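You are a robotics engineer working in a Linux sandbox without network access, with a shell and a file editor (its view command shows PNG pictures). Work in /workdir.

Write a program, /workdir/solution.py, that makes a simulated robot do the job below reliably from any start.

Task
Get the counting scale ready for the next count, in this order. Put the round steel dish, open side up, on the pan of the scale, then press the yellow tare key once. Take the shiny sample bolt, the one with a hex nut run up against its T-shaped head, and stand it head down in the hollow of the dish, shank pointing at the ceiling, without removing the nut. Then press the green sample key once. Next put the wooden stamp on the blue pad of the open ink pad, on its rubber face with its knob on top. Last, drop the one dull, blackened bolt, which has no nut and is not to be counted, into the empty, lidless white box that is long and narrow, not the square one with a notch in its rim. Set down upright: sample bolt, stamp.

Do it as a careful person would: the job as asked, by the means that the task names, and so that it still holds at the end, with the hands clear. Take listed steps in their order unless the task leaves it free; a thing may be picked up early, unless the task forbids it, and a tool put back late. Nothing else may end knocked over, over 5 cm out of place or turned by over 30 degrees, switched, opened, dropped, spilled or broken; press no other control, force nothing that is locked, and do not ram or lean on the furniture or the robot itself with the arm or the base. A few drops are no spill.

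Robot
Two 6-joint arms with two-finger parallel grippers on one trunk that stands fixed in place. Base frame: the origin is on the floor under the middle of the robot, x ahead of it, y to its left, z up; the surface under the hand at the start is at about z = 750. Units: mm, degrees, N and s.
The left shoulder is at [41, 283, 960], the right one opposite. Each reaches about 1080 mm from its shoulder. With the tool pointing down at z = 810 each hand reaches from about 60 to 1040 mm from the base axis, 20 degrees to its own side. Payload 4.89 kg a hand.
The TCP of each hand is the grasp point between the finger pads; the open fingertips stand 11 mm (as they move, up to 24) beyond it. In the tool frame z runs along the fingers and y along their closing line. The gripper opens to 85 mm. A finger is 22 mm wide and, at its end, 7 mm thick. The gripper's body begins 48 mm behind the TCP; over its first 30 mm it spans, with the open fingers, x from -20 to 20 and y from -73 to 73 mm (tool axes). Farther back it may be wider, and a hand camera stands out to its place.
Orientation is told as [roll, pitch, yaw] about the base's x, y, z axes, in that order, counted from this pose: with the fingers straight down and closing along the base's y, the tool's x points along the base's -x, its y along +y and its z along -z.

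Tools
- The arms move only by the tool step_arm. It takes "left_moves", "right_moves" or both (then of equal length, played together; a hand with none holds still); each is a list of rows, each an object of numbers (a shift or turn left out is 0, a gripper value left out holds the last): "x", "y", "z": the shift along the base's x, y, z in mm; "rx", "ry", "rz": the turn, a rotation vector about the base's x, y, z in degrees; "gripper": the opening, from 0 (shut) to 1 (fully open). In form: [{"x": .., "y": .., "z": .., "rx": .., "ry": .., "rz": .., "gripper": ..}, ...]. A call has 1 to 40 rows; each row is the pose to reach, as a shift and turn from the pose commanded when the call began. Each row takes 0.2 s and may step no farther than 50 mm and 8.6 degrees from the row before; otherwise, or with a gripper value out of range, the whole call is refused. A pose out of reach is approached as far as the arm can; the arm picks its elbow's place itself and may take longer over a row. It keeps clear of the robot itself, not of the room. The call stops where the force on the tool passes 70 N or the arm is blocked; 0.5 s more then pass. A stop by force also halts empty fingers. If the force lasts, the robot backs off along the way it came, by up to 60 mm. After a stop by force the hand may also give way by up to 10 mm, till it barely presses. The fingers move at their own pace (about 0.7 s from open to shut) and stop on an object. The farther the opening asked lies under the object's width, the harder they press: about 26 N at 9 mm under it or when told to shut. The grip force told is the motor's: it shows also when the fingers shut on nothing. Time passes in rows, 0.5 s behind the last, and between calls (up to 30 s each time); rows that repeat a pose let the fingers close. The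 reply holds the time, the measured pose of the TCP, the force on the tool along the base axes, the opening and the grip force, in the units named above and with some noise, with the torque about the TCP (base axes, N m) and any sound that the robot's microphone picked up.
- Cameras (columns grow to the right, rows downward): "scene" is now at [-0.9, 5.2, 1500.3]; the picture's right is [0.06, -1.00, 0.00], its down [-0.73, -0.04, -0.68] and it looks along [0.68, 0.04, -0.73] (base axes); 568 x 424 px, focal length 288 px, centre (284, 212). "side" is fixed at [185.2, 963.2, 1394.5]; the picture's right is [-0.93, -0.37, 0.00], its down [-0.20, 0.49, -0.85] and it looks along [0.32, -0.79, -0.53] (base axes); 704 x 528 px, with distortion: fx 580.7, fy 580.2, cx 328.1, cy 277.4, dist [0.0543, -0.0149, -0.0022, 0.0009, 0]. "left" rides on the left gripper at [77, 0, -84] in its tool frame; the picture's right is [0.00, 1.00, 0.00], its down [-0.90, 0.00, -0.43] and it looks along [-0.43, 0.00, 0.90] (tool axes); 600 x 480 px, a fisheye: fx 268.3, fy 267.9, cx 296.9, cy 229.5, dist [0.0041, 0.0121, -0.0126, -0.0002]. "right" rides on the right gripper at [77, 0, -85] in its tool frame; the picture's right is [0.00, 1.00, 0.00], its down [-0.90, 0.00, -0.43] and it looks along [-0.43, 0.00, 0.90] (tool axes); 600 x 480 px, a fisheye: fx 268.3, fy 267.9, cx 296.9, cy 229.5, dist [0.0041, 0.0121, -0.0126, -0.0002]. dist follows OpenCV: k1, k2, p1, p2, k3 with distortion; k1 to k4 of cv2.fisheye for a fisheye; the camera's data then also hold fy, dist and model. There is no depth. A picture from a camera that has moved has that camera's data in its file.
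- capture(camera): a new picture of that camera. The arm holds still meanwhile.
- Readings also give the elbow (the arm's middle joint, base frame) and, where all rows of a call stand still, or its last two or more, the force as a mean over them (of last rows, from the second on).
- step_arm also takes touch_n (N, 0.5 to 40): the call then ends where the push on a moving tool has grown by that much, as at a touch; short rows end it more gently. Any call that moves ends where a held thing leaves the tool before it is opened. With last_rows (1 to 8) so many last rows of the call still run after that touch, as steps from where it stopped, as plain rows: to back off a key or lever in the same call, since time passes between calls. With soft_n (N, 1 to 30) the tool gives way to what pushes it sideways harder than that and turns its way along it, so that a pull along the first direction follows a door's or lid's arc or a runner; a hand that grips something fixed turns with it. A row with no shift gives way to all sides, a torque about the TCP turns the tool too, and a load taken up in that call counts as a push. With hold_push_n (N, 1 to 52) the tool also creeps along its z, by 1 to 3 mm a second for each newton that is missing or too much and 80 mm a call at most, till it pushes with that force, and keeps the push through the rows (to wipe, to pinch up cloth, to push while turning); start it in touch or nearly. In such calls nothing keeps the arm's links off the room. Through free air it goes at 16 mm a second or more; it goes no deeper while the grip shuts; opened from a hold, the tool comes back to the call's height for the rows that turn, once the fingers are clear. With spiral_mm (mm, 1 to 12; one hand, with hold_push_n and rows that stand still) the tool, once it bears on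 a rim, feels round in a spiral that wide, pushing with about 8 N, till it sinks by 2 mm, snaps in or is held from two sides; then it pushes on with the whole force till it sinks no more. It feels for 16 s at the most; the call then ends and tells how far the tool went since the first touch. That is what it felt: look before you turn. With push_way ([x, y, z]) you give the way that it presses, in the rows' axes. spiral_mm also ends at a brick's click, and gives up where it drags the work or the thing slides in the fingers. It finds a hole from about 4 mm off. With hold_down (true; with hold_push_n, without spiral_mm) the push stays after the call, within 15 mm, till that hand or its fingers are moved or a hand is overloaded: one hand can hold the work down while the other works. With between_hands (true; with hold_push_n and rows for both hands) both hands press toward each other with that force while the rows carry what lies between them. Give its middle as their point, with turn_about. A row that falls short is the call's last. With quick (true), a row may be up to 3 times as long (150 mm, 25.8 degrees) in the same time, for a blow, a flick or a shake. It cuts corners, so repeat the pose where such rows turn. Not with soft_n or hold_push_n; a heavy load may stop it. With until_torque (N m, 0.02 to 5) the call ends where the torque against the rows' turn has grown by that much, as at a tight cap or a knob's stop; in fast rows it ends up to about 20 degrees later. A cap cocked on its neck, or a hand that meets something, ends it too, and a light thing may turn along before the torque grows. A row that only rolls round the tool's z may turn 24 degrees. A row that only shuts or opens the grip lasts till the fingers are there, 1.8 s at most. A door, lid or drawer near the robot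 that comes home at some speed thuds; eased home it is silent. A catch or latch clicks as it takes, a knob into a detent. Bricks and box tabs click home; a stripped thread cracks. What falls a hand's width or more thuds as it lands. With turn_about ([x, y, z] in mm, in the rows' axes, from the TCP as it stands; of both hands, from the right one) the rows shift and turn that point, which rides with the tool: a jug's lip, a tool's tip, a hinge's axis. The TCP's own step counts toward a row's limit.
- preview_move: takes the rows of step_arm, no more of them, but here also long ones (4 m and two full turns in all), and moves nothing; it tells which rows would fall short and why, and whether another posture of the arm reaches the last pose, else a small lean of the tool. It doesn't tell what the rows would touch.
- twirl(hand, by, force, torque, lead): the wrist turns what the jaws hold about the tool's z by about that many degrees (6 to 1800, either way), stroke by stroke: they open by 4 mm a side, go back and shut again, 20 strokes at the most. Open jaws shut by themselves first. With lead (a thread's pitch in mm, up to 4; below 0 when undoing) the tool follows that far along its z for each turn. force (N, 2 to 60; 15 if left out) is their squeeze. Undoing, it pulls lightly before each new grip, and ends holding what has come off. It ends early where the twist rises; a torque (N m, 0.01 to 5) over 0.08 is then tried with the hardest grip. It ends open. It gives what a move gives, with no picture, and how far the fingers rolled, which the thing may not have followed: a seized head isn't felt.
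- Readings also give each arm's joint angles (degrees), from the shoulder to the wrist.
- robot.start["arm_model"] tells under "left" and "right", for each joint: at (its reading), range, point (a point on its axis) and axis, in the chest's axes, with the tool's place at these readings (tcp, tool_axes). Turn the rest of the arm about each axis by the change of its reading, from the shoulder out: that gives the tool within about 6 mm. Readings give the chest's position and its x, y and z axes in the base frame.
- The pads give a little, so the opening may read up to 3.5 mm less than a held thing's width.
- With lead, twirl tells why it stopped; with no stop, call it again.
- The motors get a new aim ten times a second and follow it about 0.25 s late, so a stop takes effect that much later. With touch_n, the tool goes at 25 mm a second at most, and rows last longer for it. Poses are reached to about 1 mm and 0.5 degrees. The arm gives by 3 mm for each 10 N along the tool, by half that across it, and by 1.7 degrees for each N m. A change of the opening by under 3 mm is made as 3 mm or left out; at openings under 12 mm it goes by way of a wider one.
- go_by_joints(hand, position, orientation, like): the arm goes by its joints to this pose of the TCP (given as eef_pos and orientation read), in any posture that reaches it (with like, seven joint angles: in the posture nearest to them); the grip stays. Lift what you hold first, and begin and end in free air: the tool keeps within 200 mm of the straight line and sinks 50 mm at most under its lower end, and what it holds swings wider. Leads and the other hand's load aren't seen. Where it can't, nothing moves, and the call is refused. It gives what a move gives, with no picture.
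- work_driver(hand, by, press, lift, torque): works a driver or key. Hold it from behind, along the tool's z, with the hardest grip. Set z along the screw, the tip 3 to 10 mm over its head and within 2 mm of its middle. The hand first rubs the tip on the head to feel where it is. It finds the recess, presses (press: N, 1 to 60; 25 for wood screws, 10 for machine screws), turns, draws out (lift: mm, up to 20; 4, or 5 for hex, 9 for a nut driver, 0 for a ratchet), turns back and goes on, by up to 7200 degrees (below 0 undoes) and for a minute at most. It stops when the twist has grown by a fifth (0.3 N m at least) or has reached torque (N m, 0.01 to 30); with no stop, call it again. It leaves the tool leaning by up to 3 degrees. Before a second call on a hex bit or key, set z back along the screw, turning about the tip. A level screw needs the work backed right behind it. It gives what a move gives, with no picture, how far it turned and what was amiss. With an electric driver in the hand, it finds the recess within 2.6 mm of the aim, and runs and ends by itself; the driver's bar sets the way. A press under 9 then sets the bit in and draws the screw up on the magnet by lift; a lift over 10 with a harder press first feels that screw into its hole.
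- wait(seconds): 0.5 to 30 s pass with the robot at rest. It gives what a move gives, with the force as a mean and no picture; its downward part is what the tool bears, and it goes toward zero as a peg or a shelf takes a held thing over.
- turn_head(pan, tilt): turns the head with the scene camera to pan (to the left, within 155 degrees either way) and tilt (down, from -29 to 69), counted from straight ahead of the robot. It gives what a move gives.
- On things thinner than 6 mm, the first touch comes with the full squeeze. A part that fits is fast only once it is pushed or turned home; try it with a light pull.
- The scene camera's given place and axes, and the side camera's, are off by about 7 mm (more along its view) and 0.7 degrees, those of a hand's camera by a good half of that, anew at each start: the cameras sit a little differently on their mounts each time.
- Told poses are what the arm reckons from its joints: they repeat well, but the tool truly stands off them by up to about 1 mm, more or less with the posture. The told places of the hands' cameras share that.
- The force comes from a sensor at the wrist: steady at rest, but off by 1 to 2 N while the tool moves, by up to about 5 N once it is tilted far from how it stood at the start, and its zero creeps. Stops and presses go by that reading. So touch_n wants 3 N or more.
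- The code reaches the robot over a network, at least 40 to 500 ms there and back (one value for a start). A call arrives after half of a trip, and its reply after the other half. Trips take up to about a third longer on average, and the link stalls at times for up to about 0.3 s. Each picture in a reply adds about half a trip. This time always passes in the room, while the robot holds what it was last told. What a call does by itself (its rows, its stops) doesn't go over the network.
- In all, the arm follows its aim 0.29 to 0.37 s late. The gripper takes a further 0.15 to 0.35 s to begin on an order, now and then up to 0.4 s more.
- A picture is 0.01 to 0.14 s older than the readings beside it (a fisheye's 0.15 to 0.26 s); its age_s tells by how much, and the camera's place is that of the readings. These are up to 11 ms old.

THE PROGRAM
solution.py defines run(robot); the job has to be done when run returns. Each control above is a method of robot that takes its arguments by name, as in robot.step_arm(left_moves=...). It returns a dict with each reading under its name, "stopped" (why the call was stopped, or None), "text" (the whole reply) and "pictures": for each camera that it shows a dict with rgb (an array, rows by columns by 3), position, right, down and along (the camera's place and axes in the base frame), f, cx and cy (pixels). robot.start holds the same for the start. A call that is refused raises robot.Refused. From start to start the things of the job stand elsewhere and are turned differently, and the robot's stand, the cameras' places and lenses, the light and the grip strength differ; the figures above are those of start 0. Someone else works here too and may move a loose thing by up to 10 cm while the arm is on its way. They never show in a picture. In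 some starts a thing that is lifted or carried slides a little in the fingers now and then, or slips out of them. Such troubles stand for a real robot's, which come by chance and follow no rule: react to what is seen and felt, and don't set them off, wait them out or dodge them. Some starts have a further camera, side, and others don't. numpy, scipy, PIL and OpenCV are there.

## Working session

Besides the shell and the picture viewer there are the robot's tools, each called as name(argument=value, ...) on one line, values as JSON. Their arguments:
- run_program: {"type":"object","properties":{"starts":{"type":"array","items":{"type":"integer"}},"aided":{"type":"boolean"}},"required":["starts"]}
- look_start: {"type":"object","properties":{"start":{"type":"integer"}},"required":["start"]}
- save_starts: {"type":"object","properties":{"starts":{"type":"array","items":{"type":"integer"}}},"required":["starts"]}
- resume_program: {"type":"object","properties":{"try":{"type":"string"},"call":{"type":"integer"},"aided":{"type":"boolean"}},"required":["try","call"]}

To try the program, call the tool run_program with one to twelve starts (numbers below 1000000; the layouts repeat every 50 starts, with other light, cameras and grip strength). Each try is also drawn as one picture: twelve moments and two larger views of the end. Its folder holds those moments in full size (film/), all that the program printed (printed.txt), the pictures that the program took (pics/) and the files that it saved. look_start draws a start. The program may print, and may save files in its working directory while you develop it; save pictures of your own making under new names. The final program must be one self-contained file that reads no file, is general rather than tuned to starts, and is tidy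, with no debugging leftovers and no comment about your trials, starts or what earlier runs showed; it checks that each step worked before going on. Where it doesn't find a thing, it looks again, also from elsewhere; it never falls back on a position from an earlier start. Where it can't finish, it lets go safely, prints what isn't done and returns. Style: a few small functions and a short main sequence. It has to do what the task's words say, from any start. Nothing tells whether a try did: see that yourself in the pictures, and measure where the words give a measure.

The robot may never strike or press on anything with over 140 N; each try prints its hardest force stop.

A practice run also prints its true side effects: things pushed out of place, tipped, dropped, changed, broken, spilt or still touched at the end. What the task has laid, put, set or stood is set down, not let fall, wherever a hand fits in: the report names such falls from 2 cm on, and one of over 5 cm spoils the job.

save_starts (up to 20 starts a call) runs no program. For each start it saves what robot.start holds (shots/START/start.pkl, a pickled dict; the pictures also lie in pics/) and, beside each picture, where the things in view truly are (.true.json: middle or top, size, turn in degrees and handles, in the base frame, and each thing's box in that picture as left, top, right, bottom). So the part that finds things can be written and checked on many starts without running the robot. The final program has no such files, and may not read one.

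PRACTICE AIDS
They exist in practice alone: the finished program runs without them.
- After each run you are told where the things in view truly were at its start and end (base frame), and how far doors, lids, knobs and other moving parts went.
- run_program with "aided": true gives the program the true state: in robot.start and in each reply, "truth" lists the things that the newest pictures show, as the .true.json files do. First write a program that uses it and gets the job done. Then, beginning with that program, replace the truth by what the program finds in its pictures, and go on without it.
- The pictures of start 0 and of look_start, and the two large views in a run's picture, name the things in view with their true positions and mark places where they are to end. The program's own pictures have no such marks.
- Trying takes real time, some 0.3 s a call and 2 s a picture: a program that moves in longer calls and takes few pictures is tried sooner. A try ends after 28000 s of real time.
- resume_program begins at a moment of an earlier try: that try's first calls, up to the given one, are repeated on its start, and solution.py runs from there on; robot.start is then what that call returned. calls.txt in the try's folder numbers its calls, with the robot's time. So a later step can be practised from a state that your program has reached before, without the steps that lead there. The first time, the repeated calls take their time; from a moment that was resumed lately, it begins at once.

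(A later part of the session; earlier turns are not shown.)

View /workdir/runs/029_start46/film.png

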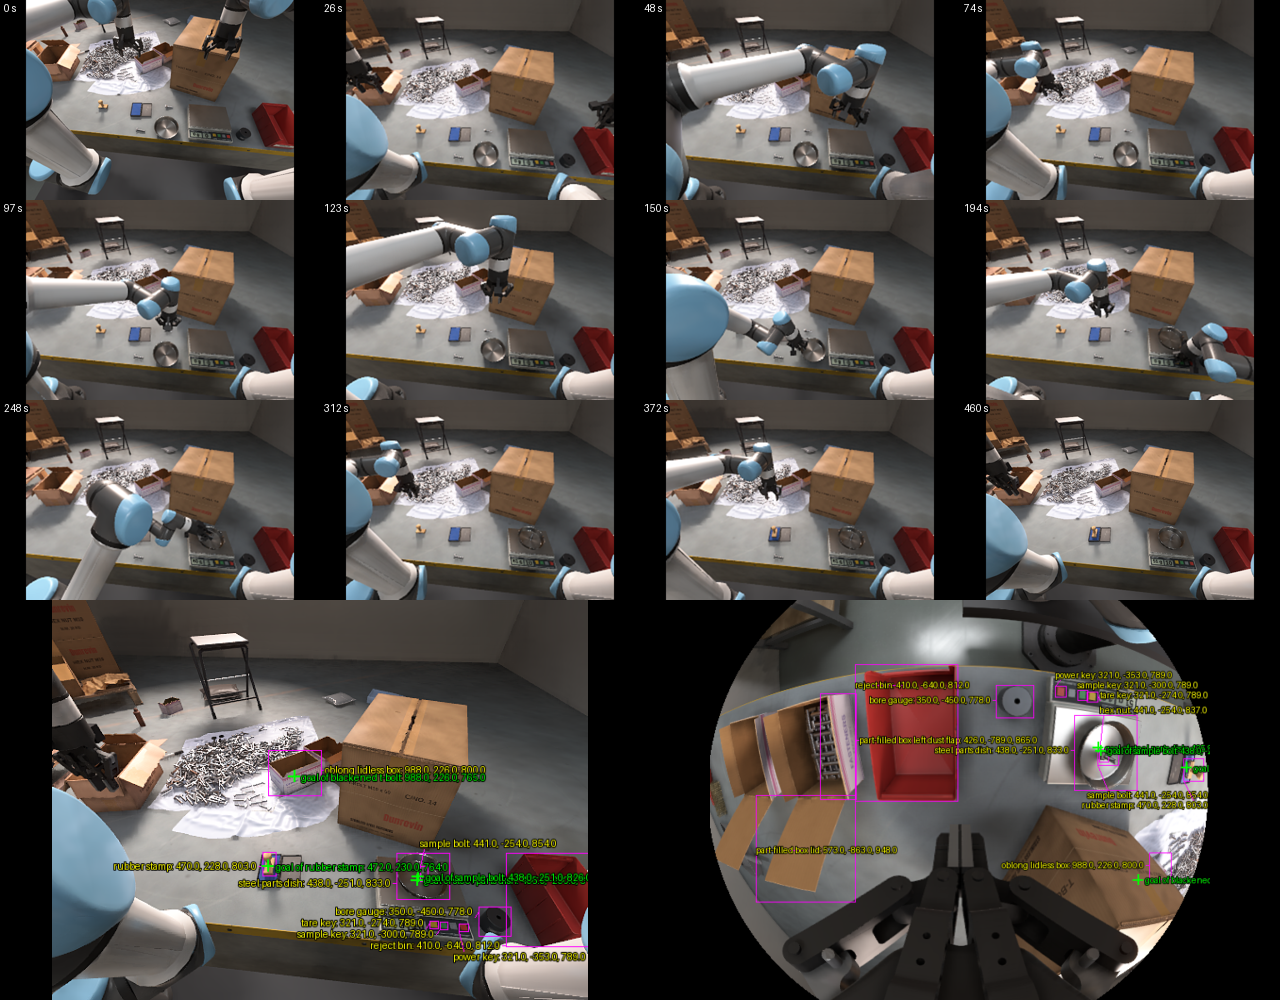

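```bash
cd /workdir && for d in runs/028_start22* runs/029_start4*; do echo "$d: $(ls $d/pics/*_right.png | xargs -n1 basename | cut -c1-3 | tr '\n' ' ')"; done
python - <<'P'
import cv2, glob, os, numpy as np
def tile(f, label, crop=None):
    im = cv2.imread(f)
    if crop: im = im[crop[0]:crop[1], crop[2]:crop[3]]
    im = cv2.resize(im, (300, 240), interpolation=cv2.INTER_CUBIC)
    cv2.putText(im, label, (4, 16), 0, 0.5, (0, 255, 255), 1)
    return im
def sheet(tiles, n, name):
    while len(tiles) % n: tiles.append(np.zeros_like(tiles[0]))
    cv2.imwrite(name, np.vstack([np.hstack(tiles[i:i+n]) for i in range(0, len(tiles), n)]))
num = lambda f: int(os.path.basename(f)[:3])
tiles = []
for d in sorted(glob.glob('runs/029_start4*')):
    rights = sorted(glob.glob(d + '/pics/*_right.png')); lefts = sorted(glob.glob(d + '/pics/*_left.png'))
    f = [l for l in lefts if num(l) < num(rights[-3])][-2]
    tiles.append(tile(f, d[-2:] + ' bolt', (110, 290, 188, 412)))
for d in sorted(glob.glob('runs/029_start4*')):
    rights = sorted(glob.glob(d + '/pics/*_right.png'))
    tiles.append(tile(rights[-1], d[-2:] + ' after green', (60, 340, 125, 475)))
sheet(tiles, 5, 'dev/final_check.png')
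d = 'runs/028_start228'
lefts = sorted(glob.glob(d + '/pics/*_left.png')); rights = sorted(glob.glob(d + '/pics/*_right.png'))
t = [tile(f, '228 ' + os.path.basename(f)[:3]) for f in lefts if num(f) > num(rights[-1])][:15]
d = 'runs/029_start46'
t += [tile(d + '/pics/%s_left.png' % k, '46 ' + k) for k in ('077', '086', '109', '114', '122')]
sheet(t, 5, 'dev/final_slips.png')
P
```

```text
runs/028_start228: 000 013 017 020 024 027 031 116 120 127 181 184 191 
runs/028_start229: 000 014 018 022 026 029 033 118 122 129 183 186 193 
runs/029_start40: 000 014 018 021 025 029 032 117 120 127 181 184 191 
runs/029_start41: 000 013 017 020 024 027 031 115 118 125 179 182 189 
runs/029_start42: 000 013 017 020 024 027 031 121 124 131 185 188 195 
runs/029_start43: 000 014 018 021 025 029 032 118 121 128 182 185 192 
runs/029_start44: 000 013 017 020 024 027 031 117 120 127 181 184 191 
runs/029_start45: 000 013 017 020 024 027 031 116 119 126 180 183 190 
runs/029_start46: 000 013 017 020 024 027 031 150 153 160 212 216 222 
runs/029_start47: 000 014 018 021 025 028 032 116 119 126 179 183 190 
runs/029_start48: 000 013 017 020 024 027 031 116 119 126 180 183 190 
runs/029_start49: 000 013 017 020 024 027 031 116 120 127 181 184 191 
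```

View /workdir/dev/final_check.png

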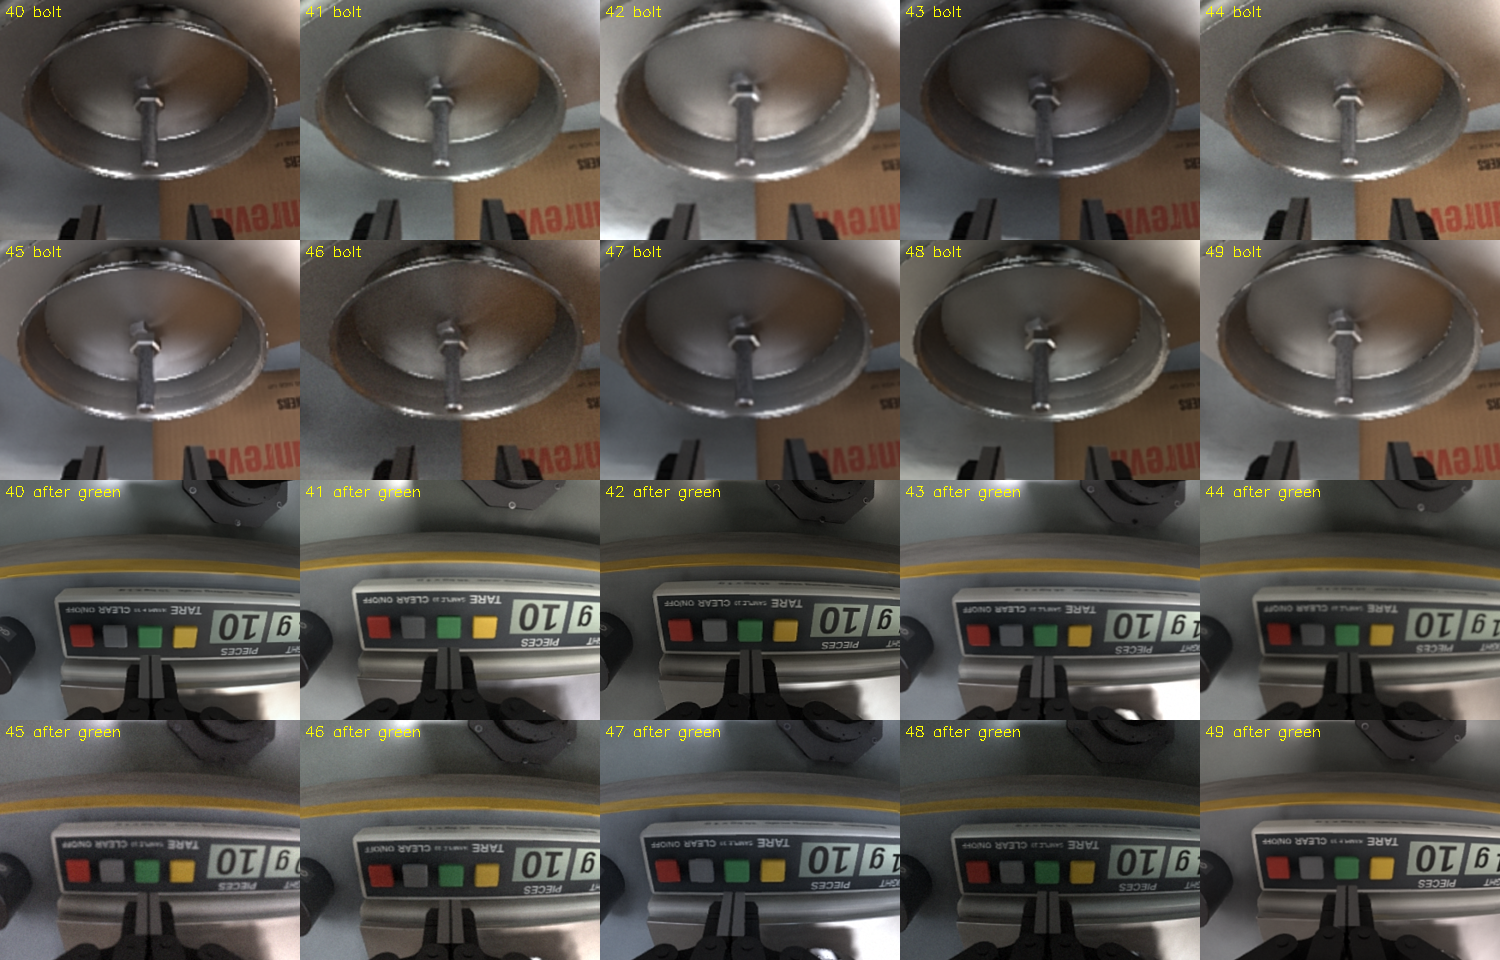

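View /workdir/dev/final_slips.png

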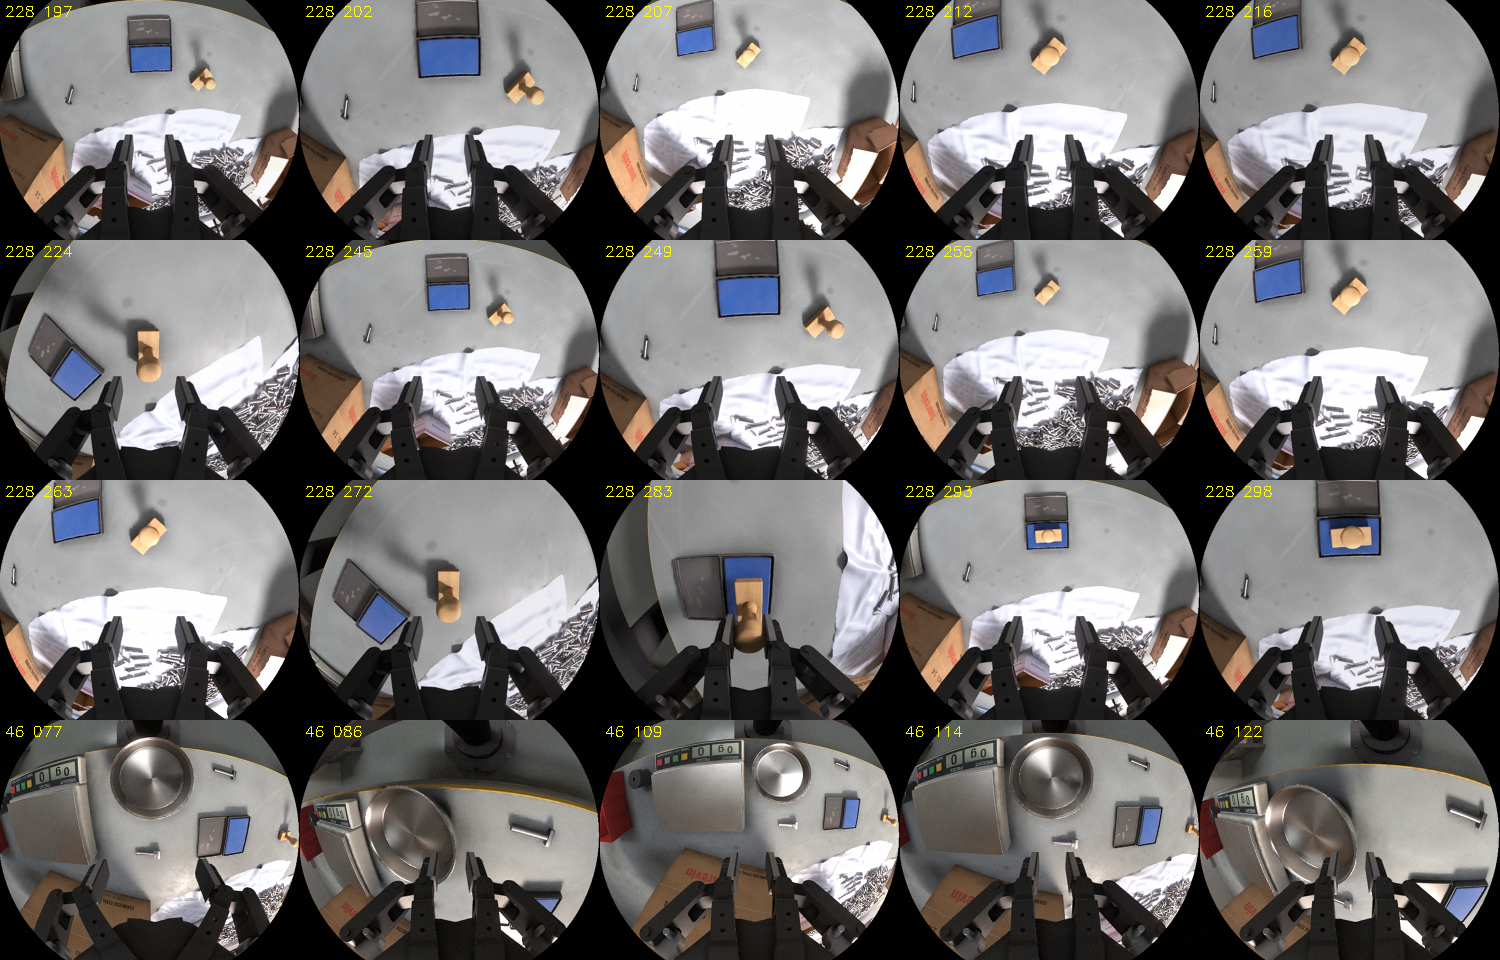

